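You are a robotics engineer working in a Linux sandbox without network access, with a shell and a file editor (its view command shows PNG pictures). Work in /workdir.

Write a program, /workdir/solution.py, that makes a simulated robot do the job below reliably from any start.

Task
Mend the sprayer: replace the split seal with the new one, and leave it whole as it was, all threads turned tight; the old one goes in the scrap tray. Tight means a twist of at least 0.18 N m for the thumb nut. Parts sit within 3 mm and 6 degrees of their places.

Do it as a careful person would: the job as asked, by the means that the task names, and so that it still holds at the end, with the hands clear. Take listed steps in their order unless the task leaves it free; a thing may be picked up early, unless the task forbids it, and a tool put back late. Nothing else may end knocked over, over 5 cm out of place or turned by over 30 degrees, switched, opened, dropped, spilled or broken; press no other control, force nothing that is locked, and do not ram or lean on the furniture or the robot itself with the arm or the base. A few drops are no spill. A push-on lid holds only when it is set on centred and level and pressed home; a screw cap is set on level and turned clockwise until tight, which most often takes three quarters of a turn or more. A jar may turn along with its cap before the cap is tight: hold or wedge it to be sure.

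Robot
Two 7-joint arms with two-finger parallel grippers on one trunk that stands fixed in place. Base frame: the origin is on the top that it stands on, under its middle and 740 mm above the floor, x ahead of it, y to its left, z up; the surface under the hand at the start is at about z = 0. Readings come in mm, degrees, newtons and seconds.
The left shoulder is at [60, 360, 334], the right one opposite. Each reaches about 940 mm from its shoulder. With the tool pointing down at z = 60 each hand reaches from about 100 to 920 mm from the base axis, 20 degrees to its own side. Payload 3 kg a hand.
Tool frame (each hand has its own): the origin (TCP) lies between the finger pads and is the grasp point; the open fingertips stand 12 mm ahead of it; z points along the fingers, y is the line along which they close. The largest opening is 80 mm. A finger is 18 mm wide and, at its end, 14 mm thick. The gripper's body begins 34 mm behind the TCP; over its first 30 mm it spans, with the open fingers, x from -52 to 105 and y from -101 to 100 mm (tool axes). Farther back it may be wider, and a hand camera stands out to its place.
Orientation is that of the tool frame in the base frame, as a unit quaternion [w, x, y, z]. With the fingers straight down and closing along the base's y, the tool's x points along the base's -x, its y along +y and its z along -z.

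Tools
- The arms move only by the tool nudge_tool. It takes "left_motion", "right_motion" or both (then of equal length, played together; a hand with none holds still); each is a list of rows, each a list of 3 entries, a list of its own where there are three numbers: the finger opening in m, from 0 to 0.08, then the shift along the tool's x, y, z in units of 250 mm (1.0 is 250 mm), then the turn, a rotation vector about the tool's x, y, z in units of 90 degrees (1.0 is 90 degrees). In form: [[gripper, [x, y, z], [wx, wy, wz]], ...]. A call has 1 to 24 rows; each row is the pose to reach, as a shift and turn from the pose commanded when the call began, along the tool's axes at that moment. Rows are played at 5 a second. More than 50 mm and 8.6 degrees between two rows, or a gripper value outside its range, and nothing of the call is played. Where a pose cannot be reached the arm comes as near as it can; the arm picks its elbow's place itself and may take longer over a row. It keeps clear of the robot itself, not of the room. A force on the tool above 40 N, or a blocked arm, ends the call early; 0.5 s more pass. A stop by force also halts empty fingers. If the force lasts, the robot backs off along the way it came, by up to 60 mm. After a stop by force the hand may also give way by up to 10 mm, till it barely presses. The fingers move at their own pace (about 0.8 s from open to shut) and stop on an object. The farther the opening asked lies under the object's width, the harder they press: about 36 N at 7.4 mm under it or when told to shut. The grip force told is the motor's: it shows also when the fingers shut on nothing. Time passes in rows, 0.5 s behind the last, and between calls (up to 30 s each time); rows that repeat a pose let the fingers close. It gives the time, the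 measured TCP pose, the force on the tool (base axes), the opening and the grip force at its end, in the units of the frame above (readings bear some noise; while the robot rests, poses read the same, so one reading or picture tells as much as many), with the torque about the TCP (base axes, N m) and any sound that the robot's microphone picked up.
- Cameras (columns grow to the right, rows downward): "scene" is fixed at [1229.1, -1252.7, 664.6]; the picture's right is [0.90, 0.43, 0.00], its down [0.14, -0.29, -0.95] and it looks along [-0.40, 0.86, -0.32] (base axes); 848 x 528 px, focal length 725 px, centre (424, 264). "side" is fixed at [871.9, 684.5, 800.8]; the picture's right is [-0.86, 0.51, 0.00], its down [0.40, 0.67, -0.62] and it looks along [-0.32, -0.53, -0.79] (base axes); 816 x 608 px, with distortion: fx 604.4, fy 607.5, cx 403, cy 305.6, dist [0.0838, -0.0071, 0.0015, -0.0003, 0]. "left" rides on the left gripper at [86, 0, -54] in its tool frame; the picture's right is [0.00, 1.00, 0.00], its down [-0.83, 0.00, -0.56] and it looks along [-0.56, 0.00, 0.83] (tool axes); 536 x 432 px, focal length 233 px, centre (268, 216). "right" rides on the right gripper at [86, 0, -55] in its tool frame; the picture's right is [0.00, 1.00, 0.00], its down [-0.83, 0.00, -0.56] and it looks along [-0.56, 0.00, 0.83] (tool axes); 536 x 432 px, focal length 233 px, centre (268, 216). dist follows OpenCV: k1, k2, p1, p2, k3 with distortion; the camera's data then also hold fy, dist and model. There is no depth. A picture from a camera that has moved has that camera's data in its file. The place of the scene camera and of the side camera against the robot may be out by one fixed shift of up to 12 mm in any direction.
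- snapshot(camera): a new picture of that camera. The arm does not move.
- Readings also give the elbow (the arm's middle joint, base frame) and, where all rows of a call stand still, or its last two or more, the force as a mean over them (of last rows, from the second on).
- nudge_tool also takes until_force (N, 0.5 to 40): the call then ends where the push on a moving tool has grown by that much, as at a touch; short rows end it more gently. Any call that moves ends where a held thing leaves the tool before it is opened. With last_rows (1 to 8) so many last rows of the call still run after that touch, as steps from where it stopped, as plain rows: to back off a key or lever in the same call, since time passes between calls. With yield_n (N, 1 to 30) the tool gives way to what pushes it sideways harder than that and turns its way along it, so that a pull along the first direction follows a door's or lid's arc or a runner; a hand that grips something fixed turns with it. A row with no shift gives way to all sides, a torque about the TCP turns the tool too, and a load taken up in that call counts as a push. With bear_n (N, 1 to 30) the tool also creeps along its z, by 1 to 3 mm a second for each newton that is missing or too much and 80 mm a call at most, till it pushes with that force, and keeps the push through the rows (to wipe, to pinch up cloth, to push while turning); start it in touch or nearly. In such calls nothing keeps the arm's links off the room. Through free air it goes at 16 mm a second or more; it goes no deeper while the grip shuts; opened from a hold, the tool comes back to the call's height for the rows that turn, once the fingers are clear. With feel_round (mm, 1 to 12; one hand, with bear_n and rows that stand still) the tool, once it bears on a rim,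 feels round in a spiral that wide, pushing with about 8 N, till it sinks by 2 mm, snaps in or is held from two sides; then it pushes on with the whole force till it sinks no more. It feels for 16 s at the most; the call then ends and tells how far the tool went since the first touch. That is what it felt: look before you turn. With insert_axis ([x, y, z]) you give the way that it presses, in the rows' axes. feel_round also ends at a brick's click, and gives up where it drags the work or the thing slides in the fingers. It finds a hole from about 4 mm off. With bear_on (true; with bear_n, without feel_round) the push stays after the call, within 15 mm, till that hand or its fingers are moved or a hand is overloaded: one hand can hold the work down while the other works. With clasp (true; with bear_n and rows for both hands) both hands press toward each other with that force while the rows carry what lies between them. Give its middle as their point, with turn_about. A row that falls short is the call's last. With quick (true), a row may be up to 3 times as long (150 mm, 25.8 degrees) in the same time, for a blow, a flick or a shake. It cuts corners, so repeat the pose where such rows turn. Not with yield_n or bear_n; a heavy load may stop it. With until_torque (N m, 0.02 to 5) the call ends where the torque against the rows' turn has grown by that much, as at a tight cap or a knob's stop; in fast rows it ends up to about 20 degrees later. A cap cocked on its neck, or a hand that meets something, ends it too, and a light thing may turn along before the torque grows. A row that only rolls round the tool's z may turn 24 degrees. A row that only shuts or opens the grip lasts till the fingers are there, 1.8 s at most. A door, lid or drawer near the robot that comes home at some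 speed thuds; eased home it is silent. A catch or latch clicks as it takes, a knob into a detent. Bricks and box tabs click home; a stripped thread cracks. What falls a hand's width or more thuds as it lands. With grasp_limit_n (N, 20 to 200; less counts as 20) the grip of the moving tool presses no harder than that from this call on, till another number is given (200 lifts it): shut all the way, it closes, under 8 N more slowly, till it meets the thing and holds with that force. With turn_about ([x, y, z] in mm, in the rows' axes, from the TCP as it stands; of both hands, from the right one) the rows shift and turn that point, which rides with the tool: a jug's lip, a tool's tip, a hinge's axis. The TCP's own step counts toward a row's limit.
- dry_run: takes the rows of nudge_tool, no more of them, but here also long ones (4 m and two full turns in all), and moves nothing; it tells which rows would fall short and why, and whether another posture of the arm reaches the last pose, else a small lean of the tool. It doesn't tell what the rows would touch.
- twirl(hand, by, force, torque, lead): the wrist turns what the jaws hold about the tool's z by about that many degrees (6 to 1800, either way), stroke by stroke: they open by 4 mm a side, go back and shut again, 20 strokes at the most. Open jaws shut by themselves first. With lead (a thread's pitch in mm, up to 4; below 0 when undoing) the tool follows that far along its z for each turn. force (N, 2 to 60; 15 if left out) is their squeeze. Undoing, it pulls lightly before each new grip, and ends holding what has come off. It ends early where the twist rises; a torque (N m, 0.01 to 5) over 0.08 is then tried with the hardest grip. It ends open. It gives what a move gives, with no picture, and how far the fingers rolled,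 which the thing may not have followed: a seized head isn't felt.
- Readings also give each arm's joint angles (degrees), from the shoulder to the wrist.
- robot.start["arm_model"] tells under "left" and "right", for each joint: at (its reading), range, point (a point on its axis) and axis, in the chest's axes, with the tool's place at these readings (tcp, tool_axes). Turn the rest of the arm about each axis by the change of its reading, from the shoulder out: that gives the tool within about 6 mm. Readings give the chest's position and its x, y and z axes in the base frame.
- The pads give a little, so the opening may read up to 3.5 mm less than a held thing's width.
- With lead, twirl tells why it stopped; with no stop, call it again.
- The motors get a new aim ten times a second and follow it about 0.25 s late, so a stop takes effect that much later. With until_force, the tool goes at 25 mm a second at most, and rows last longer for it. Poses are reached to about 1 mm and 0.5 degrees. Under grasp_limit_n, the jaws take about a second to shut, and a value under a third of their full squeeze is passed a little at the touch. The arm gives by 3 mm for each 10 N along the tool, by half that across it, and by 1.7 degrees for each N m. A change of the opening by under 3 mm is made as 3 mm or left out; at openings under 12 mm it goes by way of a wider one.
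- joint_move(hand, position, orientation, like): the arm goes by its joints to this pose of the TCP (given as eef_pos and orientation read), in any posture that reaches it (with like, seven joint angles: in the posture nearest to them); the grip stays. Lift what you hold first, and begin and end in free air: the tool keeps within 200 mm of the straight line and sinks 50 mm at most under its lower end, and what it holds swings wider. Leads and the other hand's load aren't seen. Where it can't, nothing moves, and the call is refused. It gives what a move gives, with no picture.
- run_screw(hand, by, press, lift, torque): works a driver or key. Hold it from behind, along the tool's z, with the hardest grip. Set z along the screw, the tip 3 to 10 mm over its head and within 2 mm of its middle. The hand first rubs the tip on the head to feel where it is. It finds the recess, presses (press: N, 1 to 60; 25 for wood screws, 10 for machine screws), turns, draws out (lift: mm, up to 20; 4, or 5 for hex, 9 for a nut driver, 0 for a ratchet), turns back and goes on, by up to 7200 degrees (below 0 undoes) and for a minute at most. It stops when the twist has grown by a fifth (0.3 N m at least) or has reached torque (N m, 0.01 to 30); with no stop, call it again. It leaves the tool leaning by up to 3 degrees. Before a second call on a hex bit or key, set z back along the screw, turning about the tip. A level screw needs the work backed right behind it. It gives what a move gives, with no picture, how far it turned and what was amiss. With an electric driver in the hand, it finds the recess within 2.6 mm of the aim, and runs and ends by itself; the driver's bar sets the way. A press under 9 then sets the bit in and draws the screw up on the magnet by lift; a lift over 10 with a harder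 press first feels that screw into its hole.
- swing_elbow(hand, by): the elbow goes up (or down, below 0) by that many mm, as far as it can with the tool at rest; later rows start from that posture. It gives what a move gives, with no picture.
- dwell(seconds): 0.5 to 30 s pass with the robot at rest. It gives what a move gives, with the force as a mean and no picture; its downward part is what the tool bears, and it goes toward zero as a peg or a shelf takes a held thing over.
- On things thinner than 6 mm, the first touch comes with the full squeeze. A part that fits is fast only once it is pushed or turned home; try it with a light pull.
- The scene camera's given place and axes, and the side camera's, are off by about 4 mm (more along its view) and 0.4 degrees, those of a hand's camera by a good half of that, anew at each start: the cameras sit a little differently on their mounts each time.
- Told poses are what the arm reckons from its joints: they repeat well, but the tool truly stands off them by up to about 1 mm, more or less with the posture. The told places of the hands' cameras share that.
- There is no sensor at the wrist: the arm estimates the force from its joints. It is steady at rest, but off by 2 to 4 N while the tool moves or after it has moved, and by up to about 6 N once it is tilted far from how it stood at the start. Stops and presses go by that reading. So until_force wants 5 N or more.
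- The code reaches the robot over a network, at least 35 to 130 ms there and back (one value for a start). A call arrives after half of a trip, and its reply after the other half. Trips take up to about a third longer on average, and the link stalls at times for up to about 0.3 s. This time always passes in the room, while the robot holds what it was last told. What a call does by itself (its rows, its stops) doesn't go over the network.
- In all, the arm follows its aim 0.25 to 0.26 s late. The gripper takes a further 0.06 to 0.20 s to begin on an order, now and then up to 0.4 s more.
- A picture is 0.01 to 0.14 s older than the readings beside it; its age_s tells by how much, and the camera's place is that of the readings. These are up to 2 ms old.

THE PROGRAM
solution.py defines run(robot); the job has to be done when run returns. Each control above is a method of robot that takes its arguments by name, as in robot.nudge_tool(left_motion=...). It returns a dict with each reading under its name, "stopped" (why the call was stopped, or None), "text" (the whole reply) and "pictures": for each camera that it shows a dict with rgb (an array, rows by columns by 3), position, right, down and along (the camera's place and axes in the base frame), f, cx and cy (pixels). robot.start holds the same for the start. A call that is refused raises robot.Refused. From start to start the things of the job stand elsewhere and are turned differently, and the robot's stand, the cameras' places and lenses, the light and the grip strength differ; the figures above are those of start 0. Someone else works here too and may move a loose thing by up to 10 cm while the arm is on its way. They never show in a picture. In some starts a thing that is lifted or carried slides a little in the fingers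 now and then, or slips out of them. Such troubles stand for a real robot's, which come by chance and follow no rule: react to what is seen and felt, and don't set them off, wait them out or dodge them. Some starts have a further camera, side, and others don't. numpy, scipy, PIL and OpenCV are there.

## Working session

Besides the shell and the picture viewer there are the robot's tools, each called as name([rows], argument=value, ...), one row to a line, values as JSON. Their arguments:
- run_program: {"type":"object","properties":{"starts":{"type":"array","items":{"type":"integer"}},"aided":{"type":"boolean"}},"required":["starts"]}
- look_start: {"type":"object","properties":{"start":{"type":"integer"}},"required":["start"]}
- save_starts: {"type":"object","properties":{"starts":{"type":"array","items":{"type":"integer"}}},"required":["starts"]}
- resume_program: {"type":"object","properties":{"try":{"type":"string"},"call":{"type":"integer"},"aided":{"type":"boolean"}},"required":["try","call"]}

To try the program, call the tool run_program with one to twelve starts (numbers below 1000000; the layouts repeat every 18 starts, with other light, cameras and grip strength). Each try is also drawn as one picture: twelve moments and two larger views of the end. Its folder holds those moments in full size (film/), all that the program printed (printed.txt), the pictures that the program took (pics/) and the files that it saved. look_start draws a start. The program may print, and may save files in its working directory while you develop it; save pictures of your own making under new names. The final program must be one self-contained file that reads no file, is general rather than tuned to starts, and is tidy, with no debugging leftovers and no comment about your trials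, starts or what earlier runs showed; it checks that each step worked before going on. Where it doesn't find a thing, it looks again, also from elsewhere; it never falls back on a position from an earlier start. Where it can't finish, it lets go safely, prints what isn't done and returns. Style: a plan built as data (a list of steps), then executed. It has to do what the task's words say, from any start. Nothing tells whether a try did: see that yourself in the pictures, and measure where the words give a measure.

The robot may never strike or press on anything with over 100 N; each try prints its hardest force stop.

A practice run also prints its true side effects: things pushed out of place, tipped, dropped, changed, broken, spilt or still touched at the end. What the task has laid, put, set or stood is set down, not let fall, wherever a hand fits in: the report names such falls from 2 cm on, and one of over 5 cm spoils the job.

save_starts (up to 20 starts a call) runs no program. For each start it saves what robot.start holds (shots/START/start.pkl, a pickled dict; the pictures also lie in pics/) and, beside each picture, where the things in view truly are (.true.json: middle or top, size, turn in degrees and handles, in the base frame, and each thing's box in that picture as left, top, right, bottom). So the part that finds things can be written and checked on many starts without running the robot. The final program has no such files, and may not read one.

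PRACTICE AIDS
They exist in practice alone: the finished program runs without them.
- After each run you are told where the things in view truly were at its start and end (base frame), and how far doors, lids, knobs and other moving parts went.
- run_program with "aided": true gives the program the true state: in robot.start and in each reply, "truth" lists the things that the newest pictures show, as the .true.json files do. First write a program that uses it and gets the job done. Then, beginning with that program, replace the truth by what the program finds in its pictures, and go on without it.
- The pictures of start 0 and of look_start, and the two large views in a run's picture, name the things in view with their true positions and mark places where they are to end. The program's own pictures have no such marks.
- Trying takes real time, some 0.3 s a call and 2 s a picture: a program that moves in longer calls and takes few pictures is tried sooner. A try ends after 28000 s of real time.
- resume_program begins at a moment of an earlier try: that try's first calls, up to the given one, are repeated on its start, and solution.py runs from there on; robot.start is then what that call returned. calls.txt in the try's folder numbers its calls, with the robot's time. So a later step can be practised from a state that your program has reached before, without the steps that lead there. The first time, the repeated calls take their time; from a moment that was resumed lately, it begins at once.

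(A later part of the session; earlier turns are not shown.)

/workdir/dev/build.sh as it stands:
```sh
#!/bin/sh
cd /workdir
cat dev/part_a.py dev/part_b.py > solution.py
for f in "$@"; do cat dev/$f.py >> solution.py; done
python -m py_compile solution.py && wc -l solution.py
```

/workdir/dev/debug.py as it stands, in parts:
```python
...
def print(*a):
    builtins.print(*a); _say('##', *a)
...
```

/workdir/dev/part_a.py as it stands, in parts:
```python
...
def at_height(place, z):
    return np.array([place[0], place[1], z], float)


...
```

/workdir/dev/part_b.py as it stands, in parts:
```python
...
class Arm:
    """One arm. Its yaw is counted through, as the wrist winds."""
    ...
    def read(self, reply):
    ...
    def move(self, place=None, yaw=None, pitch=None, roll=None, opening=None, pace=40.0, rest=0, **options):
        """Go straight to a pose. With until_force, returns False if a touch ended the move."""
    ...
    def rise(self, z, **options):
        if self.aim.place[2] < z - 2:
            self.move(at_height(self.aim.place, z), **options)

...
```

resume_program(try="042_start2130", call=375, aided=true)

```text
start 2130: the program ran to its end; ended at 855 s after 24 calls; force stops 0; side effects: none; picture: runs/046_start2130/film.png
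truly, at the start (base frame, mm): spray valve middle [524.0, 46.0, 63.0], turned 86.0 degrees; new seal middle [408.0, -237.0, 21.0], turned 86.0 degrees; brass diffuser middle [527.0, 79.0, 89.0], turned 86.0 degrees; rubber bumper middle [527.0, 79.0, 101.0], turned 86.0 degrees; spray face middle [527.0, 79.0, 110.0], turned 86.0 degrees; thumb nut middle [527.0, 79.0, 126.0], turned 86.0 degrees; split seal middle [527.0, 79.0, 80.0], turned 86.0 degrees; spray scrap top [473.0, 258.0, 4.0], turned 78.0 degrees; scrap tray middle [473.0, 258.0, 14.0], turned 78.0 degrees; white parts board middle [508.0, -244.0, 8.0], turned 86.0 degrees
truly, at the end (base frame, mm): spray valve middle [524.0, 46.0, 63.0], turned 86.0 degrees; new seal middle [527.0, 79.0, 79.0], turned 119.0 degrees; brass diffuser middle [527.0, 79.0, 89.0], turned 84.0 degrees; rubber bumper middle [527.0, 80.0, 101.0], turned 82.0 degrees; spray face middle [527.0, 79.0, 110.0], turned 81.0 degrees; thumb nut middle [527.0, 80.0, 126.0], turned -24.0 degrees; split seal middle [471.0, 259.0, 9.0], turned 86.0 degrees; spray scrap top [473.0, 258.0, 4.0], turned 78.0 degrees; scrap tray middle [473.0, 258.0, 14.0], turned 78.0 degrees; sprayer leaflet middle [185.0, 25.0, 133.0], turned 91.0 degrees; white parts board middle [508.0, -244.0, 8.0], turned 86.0 degrees
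free 0.13 shut 0.0 yaw 59.9
turn, torque [(1.3, 0.08), (2.9, 0.06), (4.4, 0.12), (5.8, 0.02), (7.4, 0.02), (8.8, -0.04), (10.4, -0.07), (11.7, -0.15)]
free again -0.05
```

```bash
cd /workdir; dev/build.sh; cmp solution.py dev/clean_v2.py && echo restored
```

```text
1370 solution.py
restored
```

```bash
cd /workdir; tail -1 runs/042_start2092/calls.txt; cat > dev/x1.py <<'E'


def run(robot):
    arm = Arm(robot, 'right', {})
    def truth():
        t = robot.snapshot(camera='scene')['truth']
        t = t if isinstance(t, list) else t.get('scene', t)
        return {x['name']: x for x in t}
    t = truth(); nut = t['thumb nut']
    print(str(nut)[:300])
    key = [k for k in nut if 'turn' in k][0]; pk = [k for k in nut if 'middle' in k][0]
    stem = at_height(nut[pk], 0)
    arm.move(at_height(stem, 200), 100, opening=44)
    arm.move(at_height(stem, 133.5), 90, pace=10, rest=1)
    def step(by):
        robot.nudge_tool(right_motion=[[arm.opening / 1000, [0, 0, 0], [0, 0, by * k / 3 / 90]] for k in (1, 2, 3, 3)])
        r = robot.dwell(seconds=1); arm.read(r); return round(r['right_moment'][2], 2)
    print('free, turning clockwise', [step(4) for _ in range(6)])
    arm.aim = arm.tool; arm.move(yaw=100); arm.move(yaw=90)
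    arm.move(opening=0, rest=5, grasp_limit_n=60)
    y0 = arm.yaw; out = []
    for k in range(14):
        m = step(4); t = truth()
        out.append(f"{y0 - arm.yaw:.0f}:{m:.2f}:n{t.get('thumb nut', {}).get(key)}:v{t['spray valve'][key]}")
    print(' '.join(out))
    arm.aim = arm.tool; arm.move(opening=44, rest=2)
    arm.rise(200)
E
dev/build.sh x1
```

```text
359 749.5 s nudge_tool
1397 solution.py
```

resume_program(try="042_start2130", call=375, aided=true)

```text
start 2130: the program crashed; ended at 813 s after 1 calls; force stops 0; side effects: none; picture: runs/047_start2130/film.png
truly, at the start (base frame, mm): spray valve middle [524.0, 46.0, 63.0], turned 86.0 degrees; new seal middle [408.0, -237.0, 21.0], turned 86.0 degrees; brass diffuser middle [527.0, 79.0, 89.0], turned 86.0 degrees; rubber bumper middle [527.0, 79.0, 101.0], turned 86.0 degrees; spray face middle [527.0, 79.0, 110.0], turned 86.0 degrees; thumb nut middle [527.0, 79.0, 126.0], turned 86.0 degrees; split seal middle [527.0, 79.0, 80.0], turned 86.0 degrees; spray scrap top [473.0, 258.0, 4.0], turned 78.0 degrees; scrap tray middle [473.0, 258.0, 14.0], turned 78.0 degrees; white parts board middle [508.0, -244.0, 8.0], turned 86.0 degrees
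truly, at the end (base frame, mm): spray valve middle [524.0, 46.0, 63.0], turned 86.0 degrees; new seal middle [527.0, 79.0, 79.0], turned 120.0 degrees; brass diffuser middle [527.0, 79.0, 89.0], turned 86.0 degrees; rubber bumper middle [527.0, 80.0, 101.0], turned 84.0 degrees; spray face middle [527.0, 79.0, 110.0], turned 83.0 degrees; thumb nut middle [527.0, 80.0, 126.0], turned -17.0 degrees; split seal middle [471.0, 259.0, 9.0], turned 86.0 degrees; spray scrap top [473.0, 258.0, 4.0], turned 78.0 degrees; scrap tray middle [473.0, 258.0, 14.0], turned 78.0 degrees; white parts board middle [508.0, -244.0, 8.0], turned 86.0 degrees
{'name': 'thumb nut', 'centre': [527.0, 80.0, 126.0], 'size': [27.0, 27.0, 15.0], 'yaw': -17.0, 'tilt': 0, 'foot_top_z': [119.0, 134.0]}
Traceback (most recent call last):
  File "solution.py", line 1381, in run
    key = [k for k in nut if 'turn' in k][0]; pk = [k for k in nut if 'middle' in k][0]
          ~~~~~~~~~~~~~~~~~~~~~~~~~~~~~~~^^^
IndexError: list index out of range
```

```bash
cd /workdir; dev/build.sh; cmp solution.py dev/clean_v2.py && echo restored
```

```text
1370 solution.py
restored
```

```bash
cd /workdir; sed -i "s/    key = .*/    key, pk = 'yaw', 'centre'/; /print(str(nut)/d" dev/x1.py; dev/build.sh x1
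```

```text
1396 solution.py
```

resume_program(try="042_start2130", call=375, aided=true)

```text
start 2130: the program ran to its end; ended at 891 s after 62 calls; force stops 0; side effects: none; picture: runs/048_start2130/film.png
truly, at the start (base frame, mm): spray valve middle [524.0, 46.0, 63.0], turned 86.0 degrees; new seal middle [408.0, -237.0, 21.0], turned 86.0 degrees; brass diffuser middle [527.0, 79.0, 89.0], turned 86.0 degrees; rubber bumper middle [527.0, 79.0, 101.0], turned 86.0 degrees; spray face middle [527.0, 79.0, 110.0], turned 86.0 degrees; thumb nut middle [527.0, 79.0, 126.0], turned 86.0 degrees; split seal middle [527.0, 79.0, 80.0], turned 86.0 degrees; spray scrap top [473.0, 258.0, 4.0], turned 78.0 degrees; scrap tray middle [473.0, 258.0, 14.0], turned 78.0 degrees; white parts board middle [508.0, -244.0, 8.0], turned 86.0 degrees
truly, at the end (base frame, mm): spray valve middle [524.0, 46.0, 63.0], turned 86.0 degrees; new seal middle [528.0, 79.0, 79.0], turned 118.0 degrees; brass diffuser middle [527.0, 79.0, 89.0], turned 83.0 degrees; rubber bumper middle [527.0, 80.0, 101.0], turned 80.0 degrees; spray face middle [527.0, 79.0, 110.0], turned 78.0 degrees; thumb nut middle [527.0, 80.0, 126.0], turned -33.0 degrees; split seal middle [471.0, 259.0, 9.0], turned 86.0 degrees; spray scrap top [473.0, 258.0, 4.0], turned 78.0 degrees; scrap tray middle [473.0, 258.0, 14.0], turned 78.0 degrees; sprayer leaflet middle [185.0, 25.0, 133.0], turned 91.0 degrees; white parts board middle [508.0, -244.0, 8.0], turned 86.0 degrees
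free, turning clockwise [0.03, 0.05, -0.04, 0.11, 0.06, 0.15]
4:0.08:n-21.0:v86.0 8:0.11:n-25.0:v86.0 12:0.14:n-26.0:v86.0 16:0.30:n-27.0:v86.0 20:0.16:n-28.0:v86.0 24:0.22:n-29.0:v86.0 28:0.16:n-30.0:v86.0 32:0.08:n-30.0:v86.0 36:0.11:n-31.0:v86.0 40:0.04:n-31.0:v86.0 44:0.07:n-31.0:v86.0 48:0.28:n-32.0:v86.0 52:0.11:n-32.0:v86.0 56:0.19:n-33.0:v86.0
```

resume_program(try="043_start2320", call=436, aided=true)

```text
start 2320: the program ran to its end; ended at 958 s after 62 calls; force stops 0; side effects: none; picture: runs/049_start2320/film.png
truly, at the start (base frame, mm): spray valve middle [506.0, -28.0, 63.0], turned 90.0 degrees; new seal middle [411.0, -318.0, 21.0], turned 90.0 degrees; brass diffuser middle [506.0, 6.0, 89.0], turned 90.0 degrees; rubber bumper middle [506.0, 6.0, 101.0], turned 90.0 degrees; spray face middle [506.0, 6.0, 110.0], turned 90.0 degrees; thumb nut middle [506.0, 6.0, 126.0], turned 90.0 degrees; split seal middle [506.0, 6.0, 80.0], turned 90.0 degrees; spray scrap top [560.0, 266.0, 4.0], turned 93.0 degrees; scrap tray middle [560.0, 266.0, 14.0], turned 93.0 degrees; white parts board middle [511.0, -318.0, 8.0], turned 90.0 degrees
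truly, at the end (base frame, mm): spray valve middle [506.0, -27.0, 63.0], turned 90.0 degrees; new seal middle [505.0, 6.0, 79.0], turned 73.0 degrees; brass diffuser middle [506.0, 6.0, 89.0], turned 89.0 degrees; rubber bumper middle [506.0, 6.0, 101.0], turned 85.0 degrees; spray face middle [506.0, 6.0, 110.0], turned 84.0 degrees; thumb nut middle [506.0, 6.0, 126.0], turned 152.0 degrees; split seal middle [560.0, 265.0, 9.0], turned 96.0 degrees; spray scrap top [560.0, 266.0, 4.0], turned 93.0 degrees; sprayer leaflet middle [205.0, 59.0, 133.0], turned 83.0 degrees; scrap tray middle [560.0, 266.0, 14.0], turned 93.0 degrees; white parts board middle [511.0, -318.0, 8.0], turned 90.0 degrees
free, turning clockwise [-0.09, 0.04, 0.25, 0.08, 0.22, 0.2]
4:0.39:n163.0:v90.0 8:0.06:n160.0:v90.0 12:0.28:n158.0:v90.0 16:0.24:n157.0:v90.0 20:0.03:n156.0:v90.0 24:0.07:n156.0:v90.0 28:0.22:n155.0:v90.0 32:0.05:n155.0:v90.0 36:0.43:n155.0:v90.0 40:0.30:n154.0:v90.0 44:0.17:n154.0:v90.0 48:0.05:n153.0:v90.0 52:0.02:n153.0:v90.0 56:0.20:n152.0:v90.0
```

```bash
cd /workdir; dev/build.sh; cmp solution.py dev/clean_v2.py && echo restored
```

```text
1370 solution.py
restored
```

```bash
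cd /workdir; cat > dev/x1.py <<'E'


def run(robot):
    arm = Arm(robot, 'right', {})
    def nut():
        t = robot.snapshot(camera='scene')['truth']
        t = t if isinstance(t, list) else t.get('scene', t)
        return {x['name']: x for x in t}['thumb nut']
    n0 = nut(); stem = at_height(n0['centre'], 0)
    arm.move(at_height(stem, 200), 100, opening=44)
    arm.move(at_height(stem, 133.5), 90, pace=10, rest=1)
    arm.move(opening=0, rest=5, grasp_limit_n=60)
    y0 = arm.yaw
    for limit in (0.18, 0.25, 0.35):
        r = robot.nudge_tool(right_motion=[[0, [0, 0, 0], [0, 0, k / 90]] for k in range(1, 25)], until_torque=limit)
        arm.read(r)
        print(limit, 'hand', round(y0 - arm.yaw, 1), 'nut', n0['yaw'] - nut()['yaw'], (r['stopped'] or 'no stop')[:70])
    robot.nudge_tool(right_motion=[[0, [0, 0, 0], [0, 0, 2 * k / 90]] for k in range(1, 21)])
    print('after 40 more: nut', n0['yaw'] - nut()['yaw'])
    arm.read(robot.dwell(seconds=0.5)); arm.aim = arm.tool; arm.move(opening=44, rest=2)
    arm.rise(200)
E
dev/build.sh x1
```

```text
1391 solution.py
```

resume_program(try="042_start2130", call=375, aided=true)

```text
start 2130: the program ran to its end; ended at 834 s after 15 calls; force stops 0; side effects: none; picture: runs/050_start2130/film.png
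truly, at the start (base frame, mm): spray valve middle [524.0, 46.0, 63.0], turned 86.0 degrees; new seal middle [408.0, -237.0, 21.0], turned 86.0 degrees; brass diffuser middle [527.0, 79.0, 89.0], turned 86.0 degrees; rubber bumper middle [527.0, 79.0, 101.0], turned 86.0 degrees; spray face middle [527.0, 79.0, 110.0], turned 86.0 degrees; thumb nut middle [527.0, 79.0, 126.0], turned 86.0 degrees; split seal middle [527.0, 79.0, 80.0], turned 86.0 degrees; spray scrap top [473.0, 258.0, 4.0], turned 78.0 degrees; scrap tray middle [473.0, 258.0, 14.0], turned 78.0 degrees; white parts board middle [508.0, -244.0, 8.0], turned 86.0 degrees
truly, at the end (base frame, mm): spray valve middle [524.0, 46.0, 63.0], turned 86.0 degrees; new seal middle [527.0, 79.0, 79.0], turned 119.0 degrees; brass diffuser middle [527.0, 79.0, 89.0], turned 85.0 degrees; rubber bumper middle [527.0, 80.0, 101.0], turned 83.0 degrees; spray face middle [527.0, 79.0, 110.0], turned 82.0 degrees; thumb nut middle [527.0, 80.0, 126.0], turned -30.0 degrees; split seal middle [471.0, 259.0, 9.0], turned 86.0 degrees; spray scrap top [473.0, 258.0, 4.0], turned 78.0 degrees; scrap tray middle [473.0, 258.0, 14.0], turned 78.0 degrees; sprayer leaflet middle [185.0, 25.0, 133.0], turned 91.0 degrees; white parts board middle [508.0, -244.0, 8.0], turned 86.0 degrees
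0.18 hand 1.5 nut 2.0 stopped in row 3 (right hand): the torque grew by the amount asked; th
0.25 hand 2.4 nut 3.0 stopped in row 3 (right hand): the torque grew by the amount asked; th
0.35 hand 3.5 nut 4.0 stopped in row 3 (right hand): the torque grew by the amount asked; th
after 40 more: nut 13.0
```

resume_program(try="042_start2130", call=1, aided=true)

```text
start 2130: the program ran to its end; ended at 34 s after 15 calls; force stops 0; side effects: none; picture: runs/051_start2130/film.png
truly, at the start (base frame, mm): spray valve middle [524.0, 46.0, 63.0], turned 86.0 degrees; new seal middle [408.0, -237.0, 21.0], turned 86.0 degrees; brass diffuser middle [527.0, 79.0, 89.0], turned 86.0 degrees; rubber bumper middle [527.0, 79.0, 101.0], turned 86.0 degrees; spray face middle [527.0, 79.0, 110.0], turned 86.0 degrees; thumb nut middle [527.0, 79.0, 126.0], turned 86.0 degrees; split seal middle [527.0, 79.0, 80.0], turned 86.0 degrees; spray scrap top [473.0, 258.0, 4.0], turned 78.0 degrees; scrap tray middle [473.0, 258.0, 14.0], turned 78.0 degrees; white parts board middle [508.0, -244.0, 8.0], turned 86.0 degrees
truly, at the end (base frame, mm): spray valve middle [524.0, 46.0, 63.0], turned 86.0 degrees; new seal middle [408.0, -237.0, 21.0], turned 86.0 degrees; brass diffuser middle [527.0, 79.0, 89.0], turned 86.0 degrees; rubber bumper middle [527.0, 79.0, 101.0], turned 85.0 degrees; spray face middle [527.0, 79.0, 110.0], turned 85.0 degrees; thumb nut middle [527.0, 79.0, 126.0], turned 64.0 degrees; split seal middle [527.0, 79.0, 79.0], turned 86.0 degrees; spray scrap top [473.0, 258.0, 4.0], turned 78.0 degrees; scrap tray middle [473.0, 258.0, 14.0], turned 78.0 degrees; sprayer leaflet middle [185.0, 25.0, 133.0], turned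 91.0 degrees; white parts board middle [508.0, -244.0, 8.0], turned 86.0 degrees
0.18 hand 7.3 nut 7.0 stopped in row 9 (right hand): the torque grew by the amount asked; th
0.25 hand 12.0 nut 12.0 stopped in row 6 (right hand): the torque grew by the amount asked; th
0.35 hand 35.3 nut 21.0 no stop
after 40 more: nut 22.0
```

```bash
cd /workdir; dev/build.sh; cmp solution.py dev/clean_v2.py && echo restored
```

```text
1370 solution.py
restored
```

```bash
cd /workdir; cmp solution.py runs/043_start3095/solution.py && cmp solution.py runs/041_start2001/solution.py && echo identical; awk 'length>120' solution.py | wc -l; grep -n -i "open(\|truth\|debug\|trial\|start [0-9]\|imwrite\|pickle\|sleep" solution.py; python - <<'E'
import ast,re,collections
src=open('/workdir/solution.py').read(); t=ast.parse(src)
words=collections.Counter(re.findall(r'\w+',src))
names=set()
for n in ast.walk(t):
    if isinstance(n,(ast.FunctionDef,ast.ClassDef)): names.add(n.name)
    if isinstance(n,ast.Name) and isinstance(n.ctx,ast.Store): names.add(n.id)
    if isinstance(n,ast.alias): names.add(n.asname or n.name)
print('unused:',[n for n in names if words[n]<2 and not n.startswith('__')])
E
grep -L "^Done" runs/04[123]_*/printed.txt; grep -H "slipped\|no longer" runs/04[123]_*/printed.txt | sed 's/runs.04._//; s/.printed.txt//'
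```

```text
identical
0
unused: []
start2016:put on the bumper: the bumper is no longer where it was
start2054:put on the spray face: the spray face is no longer where it was
start2130:put on the diffuser: the diffuser is no longer where it was
start2206:put on the bumper: the bumper is no longer where it was
start2320:put on the diffuser: the diffuser is no longer where it was
start2320:screw the thumb nut tight: the thumb nut slipped out of the fingers
start3019:put on the spray face: the spray face slipped out of the fingers
start3076:take off the diffuser: the diffuser slipped out of the fingers
start3095:screw the thumb nut tight: the thumb nut slipped out of the fingers
```

View /workdir/runs/043_start2320/film.png

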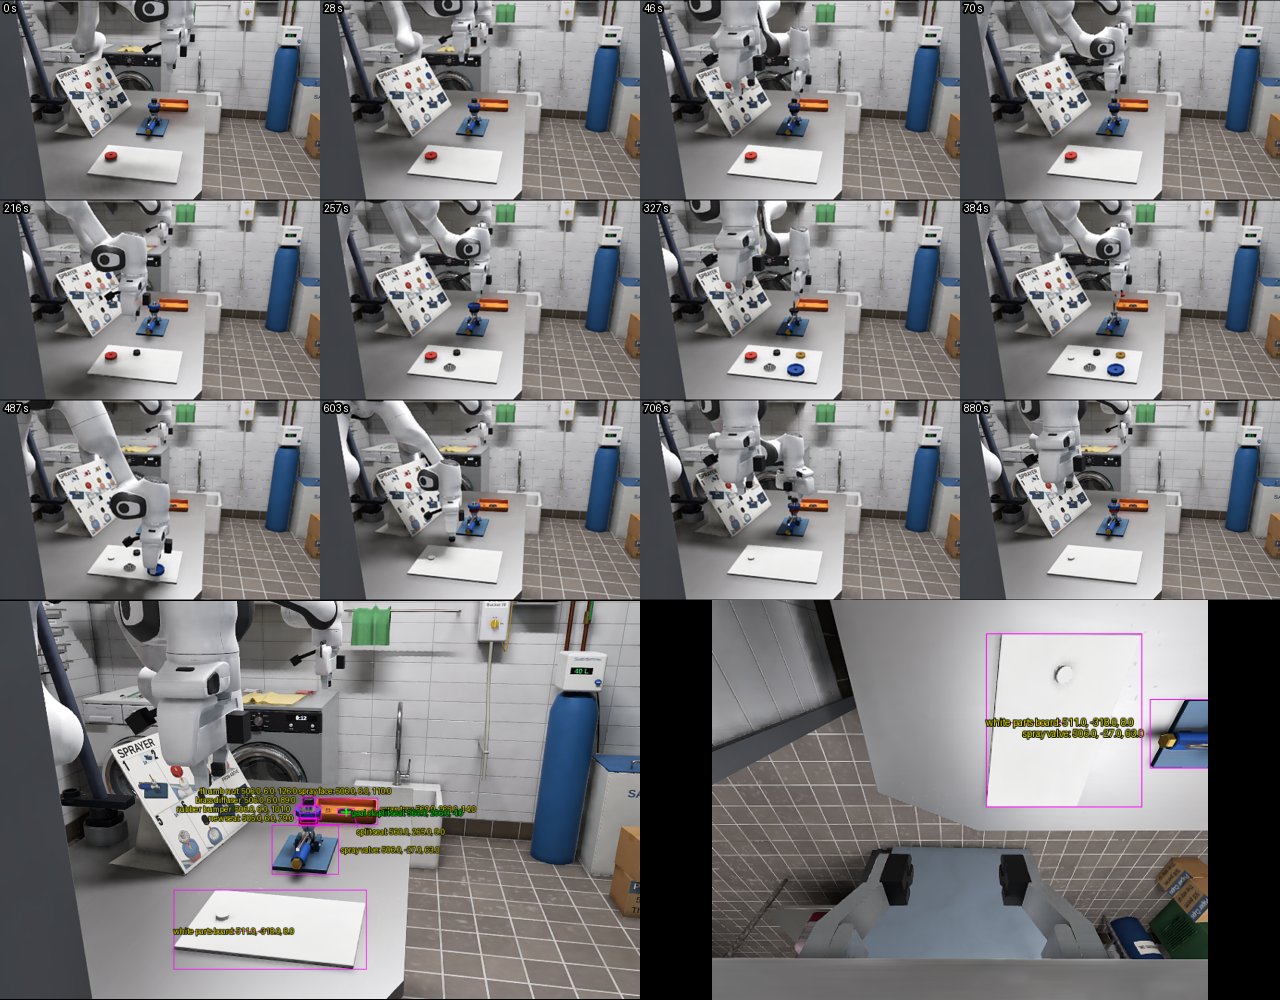

